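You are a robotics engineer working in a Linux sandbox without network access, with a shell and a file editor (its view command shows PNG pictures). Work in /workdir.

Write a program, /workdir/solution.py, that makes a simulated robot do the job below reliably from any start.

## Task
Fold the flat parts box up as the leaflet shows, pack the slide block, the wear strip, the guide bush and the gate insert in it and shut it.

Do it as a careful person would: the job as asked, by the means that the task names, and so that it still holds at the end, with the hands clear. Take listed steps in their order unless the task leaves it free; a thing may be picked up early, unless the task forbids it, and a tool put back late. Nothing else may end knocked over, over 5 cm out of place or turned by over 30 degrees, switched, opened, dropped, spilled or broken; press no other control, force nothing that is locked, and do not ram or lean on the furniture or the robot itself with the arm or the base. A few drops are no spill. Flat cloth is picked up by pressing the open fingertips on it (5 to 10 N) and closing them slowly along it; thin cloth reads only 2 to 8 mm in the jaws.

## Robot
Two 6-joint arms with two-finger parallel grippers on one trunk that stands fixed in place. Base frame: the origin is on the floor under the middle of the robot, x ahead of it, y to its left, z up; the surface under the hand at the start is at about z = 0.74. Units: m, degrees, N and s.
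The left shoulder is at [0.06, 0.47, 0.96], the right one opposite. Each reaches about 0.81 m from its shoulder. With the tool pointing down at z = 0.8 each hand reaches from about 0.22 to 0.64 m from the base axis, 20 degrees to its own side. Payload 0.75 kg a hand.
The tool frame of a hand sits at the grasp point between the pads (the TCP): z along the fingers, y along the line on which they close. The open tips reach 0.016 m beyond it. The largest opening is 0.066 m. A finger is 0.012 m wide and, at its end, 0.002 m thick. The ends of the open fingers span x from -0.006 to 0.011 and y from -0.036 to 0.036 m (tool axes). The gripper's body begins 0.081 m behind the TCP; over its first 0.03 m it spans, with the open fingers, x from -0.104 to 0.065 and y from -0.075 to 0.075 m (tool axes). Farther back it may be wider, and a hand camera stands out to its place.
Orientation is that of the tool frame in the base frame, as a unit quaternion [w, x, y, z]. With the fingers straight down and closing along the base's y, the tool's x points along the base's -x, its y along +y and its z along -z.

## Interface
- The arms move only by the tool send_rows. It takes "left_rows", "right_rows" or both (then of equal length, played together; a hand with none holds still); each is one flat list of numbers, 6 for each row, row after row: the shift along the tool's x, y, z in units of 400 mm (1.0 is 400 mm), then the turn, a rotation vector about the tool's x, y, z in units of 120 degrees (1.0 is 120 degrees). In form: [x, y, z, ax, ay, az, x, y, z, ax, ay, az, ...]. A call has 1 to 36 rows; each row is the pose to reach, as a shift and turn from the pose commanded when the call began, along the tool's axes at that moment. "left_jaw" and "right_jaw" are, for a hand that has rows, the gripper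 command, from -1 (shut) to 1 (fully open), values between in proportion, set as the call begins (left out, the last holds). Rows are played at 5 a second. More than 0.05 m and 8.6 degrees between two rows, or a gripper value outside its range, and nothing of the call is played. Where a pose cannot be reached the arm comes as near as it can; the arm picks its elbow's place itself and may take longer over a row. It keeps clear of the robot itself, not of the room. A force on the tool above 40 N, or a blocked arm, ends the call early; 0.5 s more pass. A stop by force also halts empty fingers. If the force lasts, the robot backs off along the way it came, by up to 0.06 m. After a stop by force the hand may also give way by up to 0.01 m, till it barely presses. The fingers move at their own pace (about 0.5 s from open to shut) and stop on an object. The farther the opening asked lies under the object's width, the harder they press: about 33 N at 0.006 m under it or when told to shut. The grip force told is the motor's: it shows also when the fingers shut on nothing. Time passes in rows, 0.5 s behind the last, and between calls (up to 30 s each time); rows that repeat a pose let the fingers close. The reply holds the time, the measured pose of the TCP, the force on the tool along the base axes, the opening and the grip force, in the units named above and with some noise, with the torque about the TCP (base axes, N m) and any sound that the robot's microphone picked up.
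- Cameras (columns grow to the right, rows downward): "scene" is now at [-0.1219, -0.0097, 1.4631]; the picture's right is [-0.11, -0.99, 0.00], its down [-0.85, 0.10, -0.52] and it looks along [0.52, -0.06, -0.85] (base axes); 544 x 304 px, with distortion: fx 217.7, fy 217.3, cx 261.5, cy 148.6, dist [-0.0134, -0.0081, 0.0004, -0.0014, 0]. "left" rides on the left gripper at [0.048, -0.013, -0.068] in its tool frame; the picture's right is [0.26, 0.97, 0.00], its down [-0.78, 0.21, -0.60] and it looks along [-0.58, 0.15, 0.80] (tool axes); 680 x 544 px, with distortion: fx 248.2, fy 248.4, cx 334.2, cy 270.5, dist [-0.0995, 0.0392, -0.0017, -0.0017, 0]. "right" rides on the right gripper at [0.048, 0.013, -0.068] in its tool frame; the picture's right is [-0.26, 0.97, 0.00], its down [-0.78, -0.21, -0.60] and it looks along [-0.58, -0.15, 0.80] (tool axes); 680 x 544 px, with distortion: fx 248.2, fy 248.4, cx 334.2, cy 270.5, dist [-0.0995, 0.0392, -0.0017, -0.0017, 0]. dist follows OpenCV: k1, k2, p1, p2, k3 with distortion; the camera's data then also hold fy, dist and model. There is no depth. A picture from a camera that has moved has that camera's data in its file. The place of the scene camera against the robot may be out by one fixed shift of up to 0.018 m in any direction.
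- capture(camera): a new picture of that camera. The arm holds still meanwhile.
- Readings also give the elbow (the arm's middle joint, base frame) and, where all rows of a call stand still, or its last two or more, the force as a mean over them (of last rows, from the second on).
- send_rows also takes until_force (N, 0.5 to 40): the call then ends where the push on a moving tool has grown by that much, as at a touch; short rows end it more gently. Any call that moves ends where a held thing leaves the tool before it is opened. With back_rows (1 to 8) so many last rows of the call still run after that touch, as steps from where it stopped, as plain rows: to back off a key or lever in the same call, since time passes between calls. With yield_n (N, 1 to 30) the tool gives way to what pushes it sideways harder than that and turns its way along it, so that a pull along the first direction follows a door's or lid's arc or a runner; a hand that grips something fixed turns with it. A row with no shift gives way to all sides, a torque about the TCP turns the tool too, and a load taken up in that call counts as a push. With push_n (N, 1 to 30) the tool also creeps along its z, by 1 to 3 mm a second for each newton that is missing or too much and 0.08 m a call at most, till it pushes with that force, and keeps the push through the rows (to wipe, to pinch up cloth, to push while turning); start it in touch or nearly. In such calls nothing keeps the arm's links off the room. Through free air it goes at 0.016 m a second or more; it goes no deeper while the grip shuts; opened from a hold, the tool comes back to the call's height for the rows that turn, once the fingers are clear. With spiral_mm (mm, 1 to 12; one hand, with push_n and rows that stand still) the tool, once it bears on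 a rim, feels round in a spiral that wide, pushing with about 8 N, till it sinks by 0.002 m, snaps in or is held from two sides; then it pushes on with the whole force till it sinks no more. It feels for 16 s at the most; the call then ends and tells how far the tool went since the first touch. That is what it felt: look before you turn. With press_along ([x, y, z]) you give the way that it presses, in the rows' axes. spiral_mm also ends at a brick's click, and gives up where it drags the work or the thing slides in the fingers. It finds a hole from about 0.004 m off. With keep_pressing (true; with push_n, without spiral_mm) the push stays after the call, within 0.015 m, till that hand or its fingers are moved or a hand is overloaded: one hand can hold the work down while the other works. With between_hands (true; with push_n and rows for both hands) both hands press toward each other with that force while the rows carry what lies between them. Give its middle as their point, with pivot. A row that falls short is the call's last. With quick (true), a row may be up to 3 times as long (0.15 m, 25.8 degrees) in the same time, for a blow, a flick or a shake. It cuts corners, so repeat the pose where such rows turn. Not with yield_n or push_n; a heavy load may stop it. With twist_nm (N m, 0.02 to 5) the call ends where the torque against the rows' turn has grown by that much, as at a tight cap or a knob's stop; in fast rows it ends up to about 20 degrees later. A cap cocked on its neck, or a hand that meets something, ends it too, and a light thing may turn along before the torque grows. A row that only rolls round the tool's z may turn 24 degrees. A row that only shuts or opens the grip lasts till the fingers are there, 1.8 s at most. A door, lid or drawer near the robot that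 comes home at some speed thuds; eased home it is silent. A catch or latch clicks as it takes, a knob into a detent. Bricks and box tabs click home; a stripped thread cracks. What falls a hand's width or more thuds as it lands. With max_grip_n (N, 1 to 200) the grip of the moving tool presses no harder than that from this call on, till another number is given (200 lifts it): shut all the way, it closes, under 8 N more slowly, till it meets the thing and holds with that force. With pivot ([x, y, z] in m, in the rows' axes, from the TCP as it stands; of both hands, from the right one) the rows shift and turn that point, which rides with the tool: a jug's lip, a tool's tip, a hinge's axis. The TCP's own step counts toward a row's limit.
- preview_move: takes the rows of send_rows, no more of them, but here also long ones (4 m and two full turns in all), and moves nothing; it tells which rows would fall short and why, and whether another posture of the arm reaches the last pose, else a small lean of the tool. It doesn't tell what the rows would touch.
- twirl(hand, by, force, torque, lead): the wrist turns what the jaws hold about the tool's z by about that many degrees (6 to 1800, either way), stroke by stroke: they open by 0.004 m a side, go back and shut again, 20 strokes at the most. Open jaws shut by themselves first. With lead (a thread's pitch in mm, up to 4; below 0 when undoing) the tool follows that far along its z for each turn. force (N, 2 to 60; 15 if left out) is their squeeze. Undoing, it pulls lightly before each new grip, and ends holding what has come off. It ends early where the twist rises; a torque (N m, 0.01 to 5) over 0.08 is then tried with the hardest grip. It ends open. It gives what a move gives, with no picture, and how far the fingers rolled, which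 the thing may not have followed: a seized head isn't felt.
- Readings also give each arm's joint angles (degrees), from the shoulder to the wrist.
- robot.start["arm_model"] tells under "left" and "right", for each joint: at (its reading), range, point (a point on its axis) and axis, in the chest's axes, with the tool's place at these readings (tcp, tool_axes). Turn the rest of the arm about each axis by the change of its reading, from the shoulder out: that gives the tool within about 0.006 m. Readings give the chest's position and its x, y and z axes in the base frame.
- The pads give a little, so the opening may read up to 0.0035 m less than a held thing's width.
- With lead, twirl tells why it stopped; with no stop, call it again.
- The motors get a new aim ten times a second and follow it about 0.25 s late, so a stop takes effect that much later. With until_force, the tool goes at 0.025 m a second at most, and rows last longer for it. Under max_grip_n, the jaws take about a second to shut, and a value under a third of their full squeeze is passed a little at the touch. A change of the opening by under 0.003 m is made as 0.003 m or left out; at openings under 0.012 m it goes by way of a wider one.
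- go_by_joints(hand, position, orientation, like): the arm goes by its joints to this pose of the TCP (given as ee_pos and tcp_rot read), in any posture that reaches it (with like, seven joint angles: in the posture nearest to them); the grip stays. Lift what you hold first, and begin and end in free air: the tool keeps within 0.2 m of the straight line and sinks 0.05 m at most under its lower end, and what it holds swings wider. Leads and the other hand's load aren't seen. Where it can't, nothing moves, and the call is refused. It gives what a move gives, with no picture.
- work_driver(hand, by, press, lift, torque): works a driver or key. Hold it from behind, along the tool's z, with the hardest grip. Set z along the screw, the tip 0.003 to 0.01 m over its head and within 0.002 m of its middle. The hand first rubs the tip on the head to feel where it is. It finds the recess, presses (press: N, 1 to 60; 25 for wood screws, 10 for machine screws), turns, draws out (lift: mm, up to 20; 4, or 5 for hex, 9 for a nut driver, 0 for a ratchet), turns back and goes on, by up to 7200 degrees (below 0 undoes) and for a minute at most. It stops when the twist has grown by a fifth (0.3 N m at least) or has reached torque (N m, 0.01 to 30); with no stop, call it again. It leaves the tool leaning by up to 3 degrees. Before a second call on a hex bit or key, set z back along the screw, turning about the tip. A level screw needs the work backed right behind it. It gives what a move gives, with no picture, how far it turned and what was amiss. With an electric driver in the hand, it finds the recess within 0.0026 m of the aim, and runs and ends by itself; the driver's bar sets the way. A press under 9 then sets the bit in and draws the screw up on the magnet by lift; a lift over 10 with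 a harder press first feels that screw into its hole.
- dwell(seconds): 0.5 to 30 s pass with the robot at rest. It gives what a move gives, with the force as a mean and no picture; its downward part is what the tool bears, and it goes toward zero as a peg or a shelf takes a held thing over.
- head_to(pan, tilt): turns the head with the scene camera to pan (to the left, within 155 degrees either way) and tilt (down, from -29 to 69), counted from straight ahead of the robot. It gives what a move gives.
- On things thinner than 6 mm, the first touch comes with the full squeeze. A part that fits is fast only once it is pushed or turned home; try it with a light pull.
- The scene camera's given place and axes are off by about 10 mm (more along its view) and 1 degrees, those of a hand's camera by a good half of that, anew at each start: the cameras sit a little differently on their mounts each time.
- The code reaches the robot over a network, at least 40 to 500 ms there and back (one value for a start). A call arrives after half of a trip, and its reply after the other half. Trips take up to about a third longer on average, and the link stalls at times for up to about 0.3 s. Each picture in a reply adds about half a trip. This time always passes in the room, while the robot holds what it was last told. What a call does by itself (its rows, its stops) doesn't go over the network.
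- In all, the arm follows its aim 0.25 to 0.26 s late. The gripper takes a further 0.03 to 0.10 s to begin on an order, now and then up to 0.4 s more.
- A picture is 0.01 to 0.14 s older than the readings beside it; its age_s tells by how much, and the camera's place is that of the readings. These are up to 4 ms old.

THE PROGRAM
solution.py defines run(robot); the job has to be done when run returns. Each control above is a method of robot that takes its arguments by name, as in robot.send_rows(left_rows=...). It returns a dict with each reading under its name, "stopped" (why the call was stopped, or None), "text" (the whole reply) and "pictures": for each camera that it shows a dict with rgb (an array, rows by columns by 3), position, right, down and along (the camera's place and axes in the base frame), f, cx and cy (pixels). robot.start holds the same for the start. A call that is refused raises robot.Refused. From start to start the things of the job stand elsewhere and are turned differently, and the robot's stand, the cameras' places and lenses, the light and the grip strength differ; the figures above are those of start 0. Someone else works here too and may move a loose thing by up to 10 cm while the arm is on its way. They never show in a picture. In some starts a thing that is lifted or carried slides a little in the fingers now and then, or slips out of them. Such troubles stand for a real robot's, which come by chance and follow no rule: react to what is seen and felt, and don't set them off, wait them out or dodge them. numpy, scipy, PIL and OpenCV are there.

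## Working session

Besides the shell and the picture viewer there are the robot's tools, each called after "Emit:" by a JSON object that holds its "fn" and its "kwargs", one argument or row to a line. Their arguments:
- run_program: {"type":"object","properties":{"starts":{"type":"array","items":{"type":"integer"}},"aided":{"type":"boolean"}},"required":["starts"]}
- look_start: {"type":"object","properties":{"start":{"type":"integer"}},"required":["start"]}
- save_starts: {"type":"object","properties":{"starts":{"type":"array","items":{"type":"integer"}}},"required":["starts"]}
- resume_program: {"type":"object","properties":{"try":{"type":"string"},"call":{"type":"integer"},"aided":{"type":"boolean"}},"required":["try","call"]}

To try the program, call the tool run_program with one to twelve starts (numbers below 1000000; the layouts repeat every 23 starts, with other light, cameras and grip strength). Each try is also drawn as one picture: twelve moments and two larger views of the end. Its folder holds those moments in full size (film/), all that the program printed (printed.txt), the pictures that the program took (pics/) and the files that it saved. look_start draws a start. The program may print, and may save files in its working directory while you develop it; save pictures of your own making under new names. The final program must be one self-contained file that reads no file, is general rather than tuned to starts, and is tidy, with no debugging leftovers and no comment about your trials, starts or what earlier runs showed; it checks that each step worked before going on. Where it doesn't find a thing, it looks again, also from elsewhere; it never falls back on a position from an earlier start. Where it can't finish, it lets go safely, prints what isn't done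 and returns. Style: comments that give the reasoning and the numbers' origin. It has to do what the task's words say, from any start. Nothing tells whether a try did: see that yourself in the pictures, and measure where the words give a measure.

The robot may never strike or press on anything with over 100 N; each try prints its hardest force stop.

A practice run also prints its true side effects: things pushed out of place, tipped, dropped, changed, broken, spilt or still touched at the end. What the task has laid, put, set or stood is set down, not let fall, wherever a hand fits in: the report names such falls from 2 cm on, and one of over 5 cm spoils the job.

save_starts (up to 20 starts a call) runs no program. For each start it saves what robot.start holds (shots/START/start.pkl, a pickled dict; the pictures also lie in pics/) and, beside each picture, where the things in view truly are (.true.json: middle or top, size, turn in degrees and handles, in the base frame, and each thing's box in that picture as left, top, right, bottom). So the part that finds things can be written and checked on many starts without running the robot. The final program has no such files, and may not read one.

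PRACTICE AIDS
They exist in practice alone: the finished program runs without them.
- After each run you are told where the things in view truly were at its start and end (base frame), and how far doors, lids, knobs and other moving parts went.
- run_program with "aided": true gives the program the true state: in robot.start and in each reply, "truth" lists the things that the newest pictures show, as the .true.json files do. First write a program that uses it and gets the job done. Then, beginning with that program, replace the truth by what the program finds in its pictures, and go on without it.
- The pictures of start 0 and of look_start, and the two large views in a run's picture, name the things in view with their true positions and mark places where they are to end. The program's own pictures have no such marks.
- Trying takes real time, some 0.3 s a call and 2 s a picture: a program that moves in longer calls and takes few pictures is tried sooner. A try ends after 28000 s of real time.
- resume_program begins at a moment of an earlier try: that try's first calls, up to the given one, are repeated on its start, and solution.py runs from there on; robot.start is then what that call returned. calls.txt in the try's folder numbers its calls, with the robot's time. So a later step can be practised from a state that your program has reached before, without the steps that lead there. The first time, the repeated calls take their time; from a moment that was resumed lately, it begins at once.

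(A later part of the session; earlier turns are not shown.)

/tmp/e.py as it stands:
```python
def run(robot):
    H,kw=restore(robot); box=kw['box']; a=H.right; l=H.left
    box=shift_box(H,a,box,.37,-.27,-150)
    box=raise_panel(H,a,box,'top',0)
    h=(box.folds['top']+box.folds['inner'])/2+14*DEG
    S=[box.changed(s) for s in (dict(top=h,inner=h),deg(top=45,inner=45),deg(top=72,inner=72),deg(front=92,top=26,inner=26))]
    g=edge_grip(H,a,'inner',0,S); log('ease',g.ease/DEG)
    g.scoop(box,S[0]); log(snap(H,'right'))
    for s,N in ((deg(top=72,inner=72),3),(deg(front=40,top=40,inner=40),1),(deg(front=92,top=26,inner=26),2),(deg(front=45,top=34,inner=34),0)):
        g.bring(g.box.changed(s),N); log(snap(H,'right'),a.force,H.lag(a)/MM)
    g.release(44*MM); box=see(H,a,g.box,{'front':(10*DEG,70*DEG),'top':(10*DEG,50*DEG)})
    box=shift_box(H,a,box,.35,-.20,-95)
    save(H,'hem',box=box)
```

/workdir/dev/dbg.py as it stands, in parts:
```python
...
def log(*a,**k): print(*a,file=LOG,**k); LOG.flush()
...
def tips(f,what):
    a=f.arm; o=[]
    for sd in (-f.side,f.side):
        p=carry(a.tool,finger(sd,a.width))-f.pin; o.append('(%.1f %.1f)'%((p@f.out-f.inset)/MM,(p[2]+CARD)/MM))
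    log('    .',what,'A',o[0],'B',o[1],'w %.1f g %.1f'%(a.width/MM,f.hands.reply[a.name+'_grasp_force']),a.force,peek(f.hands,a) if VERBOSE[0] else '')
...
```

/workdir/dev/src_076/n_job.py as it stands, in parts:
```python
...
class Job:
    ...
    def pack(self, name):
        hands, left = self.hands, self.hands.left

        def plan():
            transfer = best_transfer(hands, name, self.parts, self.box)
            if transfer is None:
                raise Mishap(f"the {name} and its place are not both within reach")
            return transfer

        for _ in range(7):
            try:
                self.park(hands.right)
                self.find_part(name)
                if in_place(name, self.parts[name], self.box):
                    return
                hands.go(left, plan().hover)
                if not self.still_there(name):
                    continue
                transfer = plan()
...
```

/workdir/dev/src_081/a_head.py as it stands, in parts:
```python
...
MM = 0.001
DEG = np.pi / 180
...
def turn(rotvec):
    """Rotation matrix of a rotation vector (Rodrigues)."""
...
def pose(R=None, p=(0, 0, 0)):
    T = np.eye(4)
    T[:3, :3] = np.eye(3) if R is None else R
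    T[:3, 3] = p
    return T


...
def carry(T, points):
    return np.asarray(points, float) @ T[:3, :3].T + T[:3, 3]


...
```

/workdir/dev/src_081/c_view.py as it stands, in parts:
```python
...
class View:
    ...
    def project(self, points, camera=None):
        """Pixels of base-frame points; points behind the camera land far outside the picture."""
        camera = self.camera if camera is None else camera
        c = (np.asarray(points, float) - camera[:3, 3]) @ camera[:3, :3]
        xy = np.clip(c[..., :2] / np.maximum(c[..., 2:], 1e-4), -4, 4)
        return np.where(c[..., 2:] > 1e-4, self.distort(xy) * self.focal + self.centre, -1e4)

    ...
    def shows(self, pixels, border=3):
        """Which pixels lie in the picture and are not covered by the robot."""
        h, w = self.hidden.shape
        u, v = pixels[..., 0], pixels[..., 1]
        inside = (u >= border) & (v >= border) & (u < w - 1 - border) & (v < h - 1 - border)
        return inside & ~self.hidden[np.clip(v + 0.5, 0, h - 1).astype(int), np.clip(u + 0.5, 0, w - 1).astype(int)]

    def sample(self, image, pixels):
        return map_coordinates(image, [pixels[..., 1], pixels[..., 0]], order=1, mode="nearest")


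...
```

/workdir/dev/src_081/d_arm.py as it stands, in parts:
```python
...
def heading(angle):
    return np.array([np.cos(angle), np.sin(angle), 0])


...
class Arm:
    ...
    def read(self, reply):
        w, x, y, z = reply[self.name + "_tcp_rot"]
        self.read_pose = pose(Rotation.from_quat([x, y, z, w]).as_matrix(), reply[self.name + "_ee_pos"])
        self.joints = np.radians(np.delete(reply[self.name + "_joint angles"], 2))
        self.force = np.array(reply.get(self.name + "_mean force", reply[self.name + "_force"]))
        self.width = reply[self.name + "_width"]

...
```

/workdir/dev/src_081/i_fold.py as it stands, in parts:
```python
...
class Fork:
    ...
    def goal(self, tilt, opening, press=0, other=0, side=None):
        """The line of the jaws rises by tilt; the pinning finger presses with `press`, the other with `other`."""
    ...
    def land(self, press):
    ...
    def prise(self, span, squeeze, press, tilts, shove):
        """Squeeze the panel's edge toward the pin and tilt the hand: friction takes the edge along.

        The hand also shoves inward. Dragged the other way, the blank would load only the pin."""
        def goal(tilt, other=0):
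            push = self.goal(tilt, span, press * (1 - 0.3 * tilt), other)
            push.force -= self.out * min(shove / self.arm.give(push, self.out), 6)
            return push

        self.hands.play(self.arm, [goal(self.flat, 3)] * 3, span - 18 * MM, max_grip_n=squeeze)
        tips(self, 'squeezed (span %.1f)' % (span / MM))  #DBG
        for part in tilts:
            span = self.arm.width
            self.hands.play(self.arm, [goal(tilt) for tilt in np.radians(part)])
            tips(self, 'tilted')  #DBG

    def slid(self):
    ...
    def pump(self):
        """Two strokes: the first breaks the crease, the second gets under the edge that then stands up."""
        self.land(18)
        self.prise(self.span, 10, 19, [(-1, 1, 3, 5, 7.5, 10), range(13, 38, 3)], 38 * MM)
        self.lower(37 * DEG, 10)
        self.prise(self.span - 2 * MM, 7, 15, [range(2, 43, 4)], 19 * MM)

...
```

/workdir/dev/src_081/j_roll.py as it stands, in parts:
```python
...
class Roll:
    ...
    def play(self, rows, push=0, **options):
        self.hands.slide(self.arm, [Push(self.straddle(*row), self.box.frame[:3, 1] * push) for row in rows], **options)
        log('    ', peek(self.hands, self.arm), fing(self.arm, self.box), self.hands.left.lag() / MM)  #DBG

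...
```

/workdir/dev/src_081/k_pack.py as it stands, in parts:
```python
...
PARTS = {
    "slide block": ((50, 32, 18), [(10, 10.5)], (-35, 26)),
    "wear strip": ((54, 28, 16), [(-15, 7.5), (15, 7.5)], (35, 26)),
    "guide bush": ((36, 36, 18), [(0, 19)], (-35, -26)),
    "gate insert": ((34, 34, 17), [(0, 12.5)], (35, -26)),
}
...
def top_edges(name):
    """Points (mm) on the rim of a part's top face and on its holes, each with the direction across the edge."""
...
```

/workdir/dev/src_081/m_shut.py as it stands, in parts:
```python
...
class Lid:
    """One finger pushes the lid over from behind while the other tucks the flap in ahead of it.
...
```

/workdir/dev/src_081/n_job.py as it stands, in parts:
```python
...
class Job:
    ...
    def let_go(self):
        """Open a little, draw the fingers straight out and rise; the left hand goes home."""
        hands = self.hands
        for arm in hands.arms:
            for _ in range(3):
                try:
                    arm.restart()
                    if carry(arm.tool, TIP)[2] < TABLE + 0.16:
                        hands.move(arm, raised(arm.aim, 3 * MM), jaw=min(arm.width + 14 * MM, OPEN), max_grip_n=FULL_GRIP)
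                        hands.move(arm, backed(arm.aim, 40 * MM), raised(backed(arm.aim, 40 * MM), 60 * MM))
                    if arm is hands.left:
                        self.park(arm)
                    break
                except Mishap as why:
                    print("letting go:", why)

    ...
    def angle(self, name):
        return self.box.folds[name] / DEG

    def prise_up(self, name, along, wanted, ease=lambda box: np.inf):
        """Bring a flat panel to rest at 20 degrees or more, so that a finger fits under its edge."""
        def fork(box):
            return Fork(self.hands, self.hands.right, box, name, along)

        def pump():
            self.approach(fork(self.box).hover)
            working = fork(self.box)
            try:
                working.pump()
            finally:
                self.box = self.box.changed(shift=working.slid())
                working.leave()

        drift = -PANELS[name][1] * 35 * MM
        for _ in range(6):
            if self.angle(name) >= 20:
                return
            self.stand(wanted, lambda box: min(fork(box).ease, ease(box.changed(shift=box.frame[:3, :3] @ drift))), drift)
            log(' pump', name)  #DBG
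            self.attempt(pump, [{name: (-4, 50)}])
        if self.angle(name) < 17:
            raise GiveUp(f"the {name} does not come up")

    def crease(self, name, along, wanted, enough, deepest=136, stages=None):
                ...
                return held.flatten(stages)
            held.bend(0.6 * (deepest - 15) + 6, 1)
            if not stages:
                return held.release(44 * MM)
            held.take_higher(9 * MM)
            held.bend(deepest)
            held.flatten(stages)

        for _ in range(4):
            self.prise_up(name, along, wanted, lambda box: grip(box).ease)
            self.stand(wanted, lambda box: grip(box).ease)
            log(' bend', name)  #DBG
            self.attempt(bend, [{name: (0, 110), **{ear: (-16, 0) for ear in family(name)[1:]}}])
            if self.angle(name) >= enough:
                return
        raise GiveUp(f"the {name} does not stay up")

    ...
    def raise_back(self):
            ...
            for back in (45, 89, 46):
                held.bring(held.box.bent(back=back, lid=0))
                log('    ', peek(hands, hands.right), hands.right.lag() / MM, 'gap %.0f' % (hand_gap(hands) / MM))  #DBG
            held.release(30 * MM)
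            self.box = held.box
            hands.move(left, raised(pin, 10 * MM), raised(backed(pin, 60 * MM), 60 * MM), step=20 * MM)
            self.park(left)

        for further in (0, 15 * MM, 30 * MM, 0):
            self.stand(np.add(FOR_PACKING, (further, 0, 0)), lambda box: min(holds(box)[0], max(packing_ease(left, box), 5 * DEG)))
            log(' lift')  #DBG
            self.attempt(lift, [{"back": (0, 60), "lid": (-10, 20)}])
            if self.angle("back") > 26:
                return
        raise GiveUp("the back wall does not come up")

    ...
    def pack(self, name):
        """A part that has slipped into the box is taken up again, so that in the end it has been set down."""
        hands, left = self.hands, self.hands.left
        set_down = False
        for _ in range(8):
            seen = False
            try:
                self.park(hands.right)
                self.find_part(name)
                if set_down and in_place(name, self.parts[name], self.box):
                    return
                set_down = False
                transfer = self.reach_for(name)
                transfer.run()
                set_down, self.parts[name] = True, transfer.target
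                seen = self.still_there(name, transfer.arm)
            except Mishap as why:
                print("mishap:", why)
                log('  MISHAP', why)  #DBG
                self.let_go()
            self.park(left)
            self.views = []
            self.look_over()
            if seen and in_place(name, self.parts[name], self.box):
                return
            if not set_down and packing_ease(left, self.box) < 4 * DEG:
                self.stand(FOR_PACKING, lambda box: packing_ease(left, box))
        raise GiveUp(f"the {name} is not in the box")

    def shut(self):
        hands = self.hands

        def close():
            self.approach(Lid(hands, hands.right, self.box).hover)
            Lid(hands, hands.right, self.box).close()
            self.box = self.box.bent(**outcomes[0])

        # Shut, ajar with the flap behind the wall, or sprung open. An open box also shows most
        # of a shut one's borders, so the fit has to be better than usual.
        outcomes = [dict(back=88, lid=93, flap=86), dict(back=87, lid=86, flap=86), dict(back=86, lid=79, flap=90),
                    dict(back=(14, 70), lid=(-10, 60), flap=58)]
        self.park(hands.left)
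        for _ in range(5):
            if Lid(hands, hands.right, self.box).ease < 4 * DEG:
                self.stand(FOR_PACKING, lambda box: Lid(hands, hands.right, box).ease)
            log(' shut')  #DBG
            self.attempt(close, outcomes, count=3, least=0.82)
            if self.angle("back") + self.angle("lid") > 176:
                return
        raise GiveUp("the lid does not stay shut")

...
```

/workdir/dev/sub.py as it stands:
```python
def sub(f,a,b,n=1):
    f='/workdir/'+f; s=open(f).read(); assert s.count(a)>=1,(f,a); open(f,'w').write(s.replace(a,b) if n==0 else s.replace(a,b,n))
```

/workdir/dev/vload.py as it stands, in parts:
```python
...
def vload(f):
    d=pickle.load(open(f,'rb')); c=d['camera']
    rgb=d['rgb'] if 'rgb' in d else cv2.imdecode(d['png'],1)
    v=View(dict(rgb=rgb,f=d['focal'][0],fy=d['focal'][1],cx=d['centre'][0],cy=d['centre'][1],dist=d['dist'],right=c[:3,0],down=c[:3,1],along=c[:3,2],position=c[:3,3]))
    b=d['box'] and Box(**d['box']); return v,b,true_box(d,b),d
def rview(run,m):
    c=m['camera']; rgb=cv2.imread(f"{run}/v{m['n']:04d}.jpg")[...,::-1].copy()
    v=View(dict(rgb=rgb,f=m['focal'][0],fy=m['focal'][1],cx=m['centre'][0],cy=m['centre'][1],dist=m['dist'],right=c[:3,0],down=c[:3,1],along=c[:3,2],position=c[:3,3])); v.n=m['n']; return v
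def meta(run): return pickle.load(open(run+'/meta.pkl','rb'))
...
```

```bash
cd /workdir; cat > /tmp/pumps.py <<'EOF'
import glob,re,collections,numpy as np
R=[]
for d in sorted(glob.glob('/workdir/runs/079_*')+glob.glob('/workdir/runs/08*')):
    cur=None
    for l in open(d+'/log.txt'):
        m=re.match(r' pump (.*)',l)
        if m: cur=dict(run=d[-12:].strip('/'),name=m[1],rows=[],stop=False,res=None); R.append(cur); continue
        if re.match(r' (bend|slide|roll)|STEP',l): cur=None
        if cur is None: continue
        m=re.match(r'    \. (\w+).*A \((\S+) (\S+)\) B \((\S+) (\S+)\) w (\S+) g (\S+) \[(.*)\]',l)
        if m: cur['rows'].append([float(x) for x in m.groups()[1:7]]+[float(x) for x in m[8].split()])
        if 'MISHAP' in l: cur['stop']=re.search(r'row (\d+)',l)[1] if 'row' in l else l[8:30]
        if l.startswith('  seen') and 'doubt' in l:
            k={'right side':'RS','left side':'LS','inner':'IW','front':'FW','right wing':'RW','left wing':'LW','flap':'FLAP'}[cur['name']]
            m=re.search(r'\|.* '+k+r'=(-?\d+)',l); cur['res']=int(m[1]) if m else 0
if __name__=='__main__':
  for name in ['right side','left side','inner','front','right wing','left wing','flap']:
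    S=[r for r in R if r['name']==name]
    print(name,len(S),'ok',sum((r['res'] or 0)>=20 for r in S),'stops',[(r['stop'],len(r['rows'])) for r in S if r['stop']])
    print('   ',' '.join('%s:%s'%(''.join('H' if x[5]>3 else '-' for x in r['rows']),r['res']) for r in S if (r['res'] or 0)<20 and not r['stop']))
EOF
python3 /tmp/pumps.py
```

```text
right side 56 ok 35 stops [('3', 0), ('1', 5), ('1', 5), ('1', 5), ('1', 5), ('1', 5), ('1', 5), ('3', 0), ('3', 0)]
    H--HH:18 HH-H-:0 HH-H-:0 HH-H-:3 HH-H-:0 H--HH:18 HH-H-:0 HHHHH:18 H--H-:0 HH-H-:0 H--H-:0 H--H-:0 H--H-:0 H--H-:0 HH-H-:0 H--H-:0 HH-H-:3 HH-H-:0
left side 42 ok 35 stops [('2', 5), ('10', 4)]
    HHHHH:17 HH-HH:19 HH-H-:6 HH-H-:0 HHHHH:15 HH-HH:17 HH-HH:18
inner 55 ok 21 stops [('2', 5)]
    HHHHH:17 HHHHH:16 HHHHH:11 HHHHH:14 HHHHH:15 HHHHH:17 HHHHH:18 HHHHH:16 HHHHH:17 HHHHH:15 HHHHH:17 HHH-H:15 HHHHH:12 HHHHH:19 HHHHH:14 HHHHH:13 HHHHH:18 HHHHH:17 HHHH-:7 HHHHH:17 HHHHH:18 HHHHH:14 HHHHH:12 HHHHH:17 HHHHH:15 HHHHH:12 HHHHH:17 HHHHH:16 HHHHH:18 HHHHH:18 HHHHH:14 HHHHH:16 HHHHH:13 HHHHH:11
front 45 ok 24 stops [('3', 0), ('1', 5), ('3', 0), ('3', 0), ('3', 0), ('3', 0), ('3', 0)]
    HHHHH:18 HHHHH:18 HHHHH:18 HHHHH:18 HHHHH:19 HHHHH:18 HHHHH:16 HHH-H:17 HHHHH:18 HHHHH:18 HHHHH:19 HHHHH:19 HHHHH:19 HHHHH:19 HHH-H:18
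right wing 42 ok 35 stops []
    HH-H-:2 HH-H-:4 HH-H-:2 HH-H-:4 HH-H-:4 HH-H-:0 HH-H-:2
left wing 49 ok 35 stops []
    HH-H-:0 HH-H-:0 HH-H-:3 HH-H-:16 HH-H-:4 HH-H-:2 HH-H-:2 HH-H-:2 HH-H-:2 HH-H-:3 HH-H-:0 HH-H-:4 HH-H-:2 HH-H-:2
flap 35 ok 35 stops [('1', 5)]
    
```

```bash
cd /workdir; python3 dev/show.py 80:69,77 7 7 | cut -c1-140 | grep -v 'route room\|drag'; python3 dev/show.py 80:71,72 1 1 | cut -c1-140 | grep -v 'route room\|drag\|WRONG'
```

```text
== 080_start69
STEP 7 crease the inner wall call 388 t=628 real 1189
 slide to [370 -240 y-150] R
 seen 391 fit 0.92 err 1 -1 -0 | [365 -259 y-147]
 grip 2.2 [1.7 -0.2 1.5] seen 404 fit 0.93 err 1 0 0 | [368.0 -242.1 y-150.0]
 pump inner
 seen 428 fit 0.96 doubt 1 err -0 0 1 IW+3 | [399 -264 y-143] WT=3 IW=17
 bend inner
 seen 431 fit 0.92 err -0 0 1 IW+4 | [399 -264 y-143]
 grip 6.3 [0.2 0.6 -0.2] risen 4.3 [-1. 3.4 -1.1]
 STOP 2, the hardest at 40 N / stopped in row 7 (right hand): the held thing left the tool; 
 MISHAP stopped in row 7 (right hand): the held thing left the tool; 
 seen 445 fit 0.32 doubt 2 err -10 15 1 IW+46 WRONG | [422 -291 y-142]
 seen 448 fit 0.97 doubt 1 err 0 0 1 IW+3 | [422 -291 y-142]
 slide to [370 -270 y-150] R
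 seen 451 fit 0.96 err 1 1 1 IW+4 | [422 -291 y-142]
 grip 2.0 [-0. -0.6 1.9] seen 464 fit 0.99 err 1 -1 1 IW+5 | [372.0 -272.1 y-150.0]
 bend inner
 seen 467 fit 0.91 err 1 -1 1 IW+5 | [372 -272 y-150]
 grip 6.8 [0.4 -0.1 -0.7] risen 4.1 [-1.8 3.5 -2.1]
 STOP 3, the hardest at 40 N / stopped in row 10 (right hand): the force on the tool passed its limit at 40 N ; 
 MISHAP stopped in row 10 (right hand): the force on the tool passed its limit at 40 N ; 
 seen 481 fit 0.94 doubt 0 err 1 -0 1 WT-3 | [381 -279 y-149] IW=56
 slide to [370 -270 y-150] R
 seen 484 fit 0.92 err 2 -0 1 WT-3 | [381 -279 y-149]
 grip 2.2 [0.1 1.4 1.1] seen 497 fit 0.97 err 2 -1 0 WT-3 | [370.0 -271.1 y-150.0]
 bend inner
 seen 500 fit 0.90 err 2 -1 0 WT-3 | [370 -271 y-150]
 grip 2.0 [-0.4 0.4 0.5] seen 514 fit 0.96 doubt 0.6 err 0 -0 -0 WT-3 | [368.0 -273.1 y-150.0] IW=67
== 080_start77
STEP 7 crease the inner wall call 335 t=542 real 1064
 pump inner
 seen 355 fit 0.87 doubt 2 err -1 -2 -1 IW+8 | [405 -302 y-132] IW=14
 slide to [370 -270 y-150] R
 seen 358 fit 0.86 err -1 -1 -1 IW+6 | [405 -302 y-132]
 grip 2.0 [2.8 1.1 2.5] seen 371 fit 0.97 err 1 -0 -1 IW+6 | [371.6 -272.7 y-149.0]
 bend inner
 seen 374 fit 0.90 err 1 -0 -1 IW+6 | [371 -272 y-149]
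 grip 7.1 [0.6 -0.8 0.1] risen 5.1 [-0.5 1. -1.2]
 STOP stopped in row 6 (right hand): the held thing left the tool; 
 MISHAP stopped in row 6 (right hand): the held thing left the tool; 
 seen 388 fit 0.36 doubt 2 err -7 9 0 IW-17 WRONG | [391 -294 y-148] IW=16
 seen 391 fit 0.92 doubt 2 err -1 -1 0 IW+4 | [391 -294 y-148]
 slide to [370 -270 y-150] R
 seen 394 fit 0.92 err -0 -0 0 IW+4 | [391 -294 y-148]
 grip 2.2 [0.5 0.1 1.3] seen 407 fit 0.98 err 1 -1 -1 IW+5 | [371.6 -272.7 y-149.0]
 bend inner
 seen 410 fit 0.90 err 1 -1 -1 IW+5 | [371 -272 y-149]
 grip 7.7 [0.3 0.3 -0.1] risen 4.8 [-1.7 2. -1.4]
 STOP 1, the hardest at 40 N / stopped in row 10 (right hand): the force on the tool passed its limit at 40 N ; 
 MISHAP stopped in row 10 (right hand): the force on the tool passed its limit at 40 N ; 
 seen 425 fit 0.91 doubt 0 err -2 -1 -1 | [390 -291 y-148] IW=55 LBE=82 LFE=80
 slide to [370 -270 y-150] R
 seen 428 fit 0.88 err -0 -0 -1 | [390 -291 y-148]
 grip 2.0 [0.6 -0.2 0.5] seen 441 fit 0.90 err 1 -1 -1 IW-4 | [371.6 -272.7 y-149.0]
 bend inner
 grip 2.0 [-0.1 0.1 0.2] seen 461 fit 0.92 doubt 0.5 err 0 -1 -1 | [371.6 -273.7 y-150.0] IW=68
== 080_start71
STEP 1 raise the right side call 68 t=121 real 282
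 slide to [335 -300 y-66]
 search 0.71
 slide to [335 -300 y-66]
 pump right side
 seen 136 fit 0.98 doubt 1 err -1 1 -1 | [321 -251 y-76]
 pump right side
 STOP 1, the hardest at 40 N / stopped in row 1 (right hand): the force on the tool passed its limit at 40 N ; 
 MISHAP stopped in row 1 (right hand): the force on the tool passed its limit at 40 N ; 
 seen 157 fit 1.00 doubt 1 err 0 1 -1 | [316 -209 y-83] RS=20
 slide to [335 -300 y-66] RS
 bend right side
 grip 6.3 [2.6 -0.8 -0. ] risen 3.2 [2.3 -3.9 -2.1]
 STOP 2, the hardest at 40 N / stopped in row 5 (right hand): the force on the tool passed its limit at 40 N ; 
 MISHAP stopped in row 5 (right hand): the force on the tool passed its limit at 40 N ; 
 seen 192 fit 0.93 doubt 1 err -1 0 0 | [311 -265 y-81] RS=49
 slide to [335 -300 y-66] RS
 bend right side
 grip 1.8 [0.2 0.3 0.4] flatten 13 [3.8 -6. 24.6] [3.1 0.7 2. ]
 seen 228 fit 0.99 doubt 0 err -0 0 -0 | [335 -256 y-75] RS=81 RBE=-8 RFE=-8
== 080_start72
STEP 1 raise the right side call 68 t=113 real 261
 slide to [335 -300 y-66]
 search 0.68
 pump right side
 seen 127 fit 1.00 doubt 1 err 0 -0 -0 | [345 -200 y-88] RS=21
 slide to [335 -300 y-66] RS
 bend right side
 grip 6.8 [0.7 -0.6 1.1] risen 2.8 [0.6 -2.5 -1.4]
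 STOP 1, the hardest at 40 N / stopped in row 5 (right hand): the force on the tool passed its limit at 40 N ; 
 MISHAP stopped in row 5 (right hand): the force on the tool passed its limit at 40 N ; 
 seen 159 fit 0.91 doubt 1 err -0 -1 0 | [317 -265 y-79] RS=47
 slide to [335 -300 y-66] RS
 bend right side
 grip 2.8 [1.7 -2. -0.8] risen 1.8 [1.6 -1.7 -1. ]
 flatten 13 [5 -4 24] [6 -0 3]
 seen 199 fit 0.97 doubt 0 err -0 -1 0 | [334 -258 y-74] RS=78 RBE=-9 RFE=-8
```

```bash
cd /workdir; cat > /tmp/p.py <<'EOF'
exec(open('/workdir/dev/sub.py').read())
# pump in one call
sub('src/i_fold.py','''        def goal(tilt, other=0):
            push = self.goal(tilt, span, press * (1 - 0.3 * tilt), other)
''','''        def goal(tilt, other=0):
            # As the panel rises, its edge comes nearer the pin by some 7 mm a radian.
            push = self.goal(tilt, span - 7 * MM * max(tilt, 0), press * (1 - 0.3 * tilt), other)
''')
sub('src/i_fold.py','''        for part in tilts:
            span = self.arm.width
            self.hands.play(self.arm, [goal(tilt) for tilt in np.radians(part)])
            tips(self, 'tilted')  #DBG
''','''        span = self.arm.width
        self.hands.play(self.arm, [goal(tilt) for tilt in np.radians(tilts)])
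        tips(self, 'tilted')  #DBG
''')
sub('src/i_fold.py','''        self.land(18)
        self.prise(self.span, 10, 19, [(-1, 1, 3, 5, 7.5, 10), range(13, 38, 3)], 38 * MM)
''','''        self.land(14)
        self.prise(self.span, 10, 19, [-2, -1, *range(1, 22, 2), *range(25, 38, 3)], 38 * MM)
''')
sub('src/i_fold.py','[range(2, 43, 4)], 19 * MM)','range(2, 43, 4), 19 * MM)')
# more attempts
sub('src/n_job.py','''        for _ in range(6):
            if self.angle(name) >= 20:
                return
''','''        for enough in (20,) * 4 + (17,) * 7:
            if self.angle(name) >= enough:
                return
''')
sub('src/n_job.py','''        for _ in range(4):
            self.prise_up(name, along''','''        for _ in range(6):
            self.prise_up(name, along''')
sub('src/n_job.py','''        for _ in range(4):
            if self.angle(name) >= 78:''','''        for _ in range(6):
            if self.angle(name) >= 78:''')
sub('src/n_job.py','''        for _ in range(6):
            self.prise_up("front"''','''        for _ in range(8):
            self.prise_up("front"''')
sub('src/n_job.py','for further in (0, 15 * MM, 30 * MM, 0):','for further in (0, 15 * MM, 30 * MM) * 2:')
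sub('src/n_job.py','''        for _ in range(5):
            if Lid(''','''        for _ in range(7):
            if Lid(''')
sub('src/n_job.py','''        for _ in range(3):
            place = self.bench.stand''','''        for _ in range(4):
            place = self.bench.stand''')
EOF
python3 /tmp/p.py; cat dev/load.py; cat > /tmp/ring.py <<'EOF'
exec(open('/workdir/dev/vload.py').read())
import glob
def greyness(views,name,T):
    size=np.array(PARTS[name][0])*MM
    corners=carry(T,np.array([(x,y,z) for x in (-.5,.5) for y in (-.5,.5) for z in (-.5,.5)])*size)
    ring=carry(T,np.insert(top_edges(name)[:32,:2]*MM*(1+12*MM/size[:2]),2,-size[2]/2,1))
    out=[]
    for v in views:
        hull=cv2.convexHull(v.project(corners).astype(np.float32))
        px=v.project(ring); ok=v.shows(px)&np.array([cv2.pointPolygonTest(hull,tuple(map(float,p)),True)<-1 for p in px])
        out+=list((v.sample(v.pale,px)/(v.sample(v.rgb[...,2].astype(np.float32),px)+5))[ok])
    return np.array(out)
A=[];B=[]
for run in sorted(glob.glob('/workdir/runs/08[01]_*')):
    M=meta(run); ns=[int(m[1]) for l in open(run+'/log.txt') for m in [re.match(r'  parts (\d+)',l)] if m]
    for m in M['views']:
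        if m['n'] not in ns: continue
        v=rview(run,m)
        for t in m['truth']:
            if t['name'] in PARTS and t['centre'][2]>0.757:
                T=pose(turn(Z*t['yaw']*DEG),np.array(t['centre'])+M['off'])
                g=greyness([v],t['name'],T)
                if len(g)>4: A.append((np.mean(g>0.22),np.median(g),len(g),run[-12:],m['n'],t['name']))
            if t['name']=='grey kit board':
                for a in range(0,360,90):
                    T=pose(turn(Z*t['yaw']*DEG),np.array(t['centre'])+M['off']+heading((t['yaw']+a)*DEG)*(t['size'][a//90%2]/2+0.028)+Z*0.003)
                    if T[0,3]<0.27 or T[0,3]>0.58 or T[1,3]<0.0: continue
                    g=greyness([v],'gate insert',T)
                    if len(g)>4: B.append((np.mean(g>0.22),np.median(g),len(g),run[-12:],m['n'],a))
print(len(A),len(B))
print(np.percentile([a[0] for a in A],[0,1,5,25,50]),np.percentile([a[1] for a in A],[0,1,5,25,50,100])*100)
print(np.percentile([a[0] for a in B],[50,75,95,99,100]),np.percentile([a[1] for a in B],[0,50,75,95,99,100])*100)
for a in sorted(A)[:10]: print('%.2f %.2f'%a[:2],a[2:])
for a in sorted(B)[-10:]: print('%.2f %.2f'%a[:2],a[2:])
EOF
python3 /tmp/ring.py
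```

```text
import glob,pickle,sys,json,time
for f in sorted(glob.glob('/workdir/src/[a-y]_*.py')): exec(open(f).read())
np.set_printoptions(precision=1,suppress=True,linewidth=200)
from PIL import Image
def pic(f):
    c=json.load(open(f+'.json')); c['rgb']=np.array(Image.open(f+'.png').convert('RGB')); return c
def things(s):
    T={}
    for c in ['scene','right','left']:
        for t in json.load(open(f'/workdir/shots/{s}/pics/000_{c}.true.json'))['things']: T.setdefault(t['name'],t)
    return T
def draw(v,o,sc=1):
    im=cv2.resize(v.rgb,None,fx=sc,fy=sc,interpolation=cv2.INTER_CUBIC).copy()
    for u,f,d in zip(o.pixels,o.found,o.offset): cv2.circle(im,tuple(int(round(k)) for k in (u+.5)*sc-.5),1,(0,200,0) if f and abs(d)<1 else (255,0,0),-1)
    return im
941 925
[0.4 0.7 0.8 1.  1. ] [ 4.5 39.  41.1 42.6 43.3 48.2]
[0.  0.4 0.6 0.9 1. ] [-0.1  7.5 11.8 36.9 44.2 45.2]
0.43 0.05 (21, '/080_start77', 911, 'gate insert')
0.46 0.14 (13, '081_start103', 693, 'slide block')
0.50 0.31 (14, '/080_start77', 954, 'gate insert')
0.62 0.37 (21, '081_start103', 696, 'slide block')
0.64 0.43 (14, '081_start101', 837, 'gate insert')
0.65 0.38 (20, '081_start103', 690, 'slide block')
0.67 0.44 (21, '081_start103', 687, 'slide block')
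0.68 0.41 (25, '081_start103', 715, 'slide block')
0.69 0.43 (13, '081_start103', 699, 'slide block')
0.72 0.42 (25, '081_start103', 738, 'slide block')
0.89 0.43 (9, '/080_start72', 917, 270)
0.89 0.43 (9, '/080_start72', 920, 270)
1.00 0.38 (9, '/080_start71', 872, 270)
1.00 0.40 (19, '/080_start71', 916, 270)
1.00 0.41 (8, '/080_start71', 913, 270)
1.00 0.42 (20, '/080_start71', 910, 270)
1.00 0.42 (19, '/080_start71', 869, 270)
1.00 0.42 (25, '/080_start71', 806, 270)
1.00 0.43 (25, '/080_start71', 803, 270)
1.00 0.44 (18, '/080_start71', 809, 270)
```

```bash
cd /workdir; ls; wc -l src/*.py; cat dev/final.py; cat dev/x.sh
```

```text
dev
pics
runs
shots
solution.py
src
start0
   100 src/a_head.py
   150 src/b_box.py
   109 src/c_view.py
   321 src/d_arm.py
   172 src/e_see.py
    85 src/f_survey.py
    77 src/g_follow.py
    72 src/h_bench.py
   267 src/i_fold.py
   129 src/j_roll.py
   169 src/k_pack.py
    89 src/m_shut.py
   497 src/n_job.py
  2237 total
#!/usr/bin/env python3
# final.py : build the tidy solution.py from src/
import glob,re,subprocess
parts=[]
for f in sorted(glob.glob('/workdir/src/[a-y]_*.py')):
    parts.append(''.join(l for l in open(f) if not l.rstrip().endswith('#DBG')).strip('\n'))
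s=re.sub(r'\n{4,}','\n\n\n','\n\n\n'.join(parts))+'\n'
open('/workdir/solution.py','w').write(s)
compile(s,'solution.py','exec')
print(len(s.split('\n')),'lines; longest',max(map(len,s.split('\n'))))
for w in ('log(','peek','DBG','truth','open('):
    for l in s.split('\n'):
        if re.search(r'(?<![\w.])'+re.escape(w),l): print('LEFT:',l)
print(subprocess.run('python3 -m pyflakes /workdir/solution.py',shell=True,capture_output=True,text=True))
#!/bin/bash
# x.sh [checkpoints...] : sources + debug helpers + dev/e.py
cd /workdir; for f in src/[a-y]_*.py dev/dbg.py dev/e.py; do cat $f; echo; echo; done > solution.py
for c in "$@"; do echo "CK['$c']='$(base64 -w0 $c)'" >> solution.py; python3 -c "import pickle,zlib;print('$c','resume call',pickle.loads(zlib.decompress(open('$c','rb').read()))['n'])"; done
python3 -m py_compile solution.py && rm -rf __pycache__; python3 -m pyflakes solution.py 2>/dev/null | grep -i undefined
```

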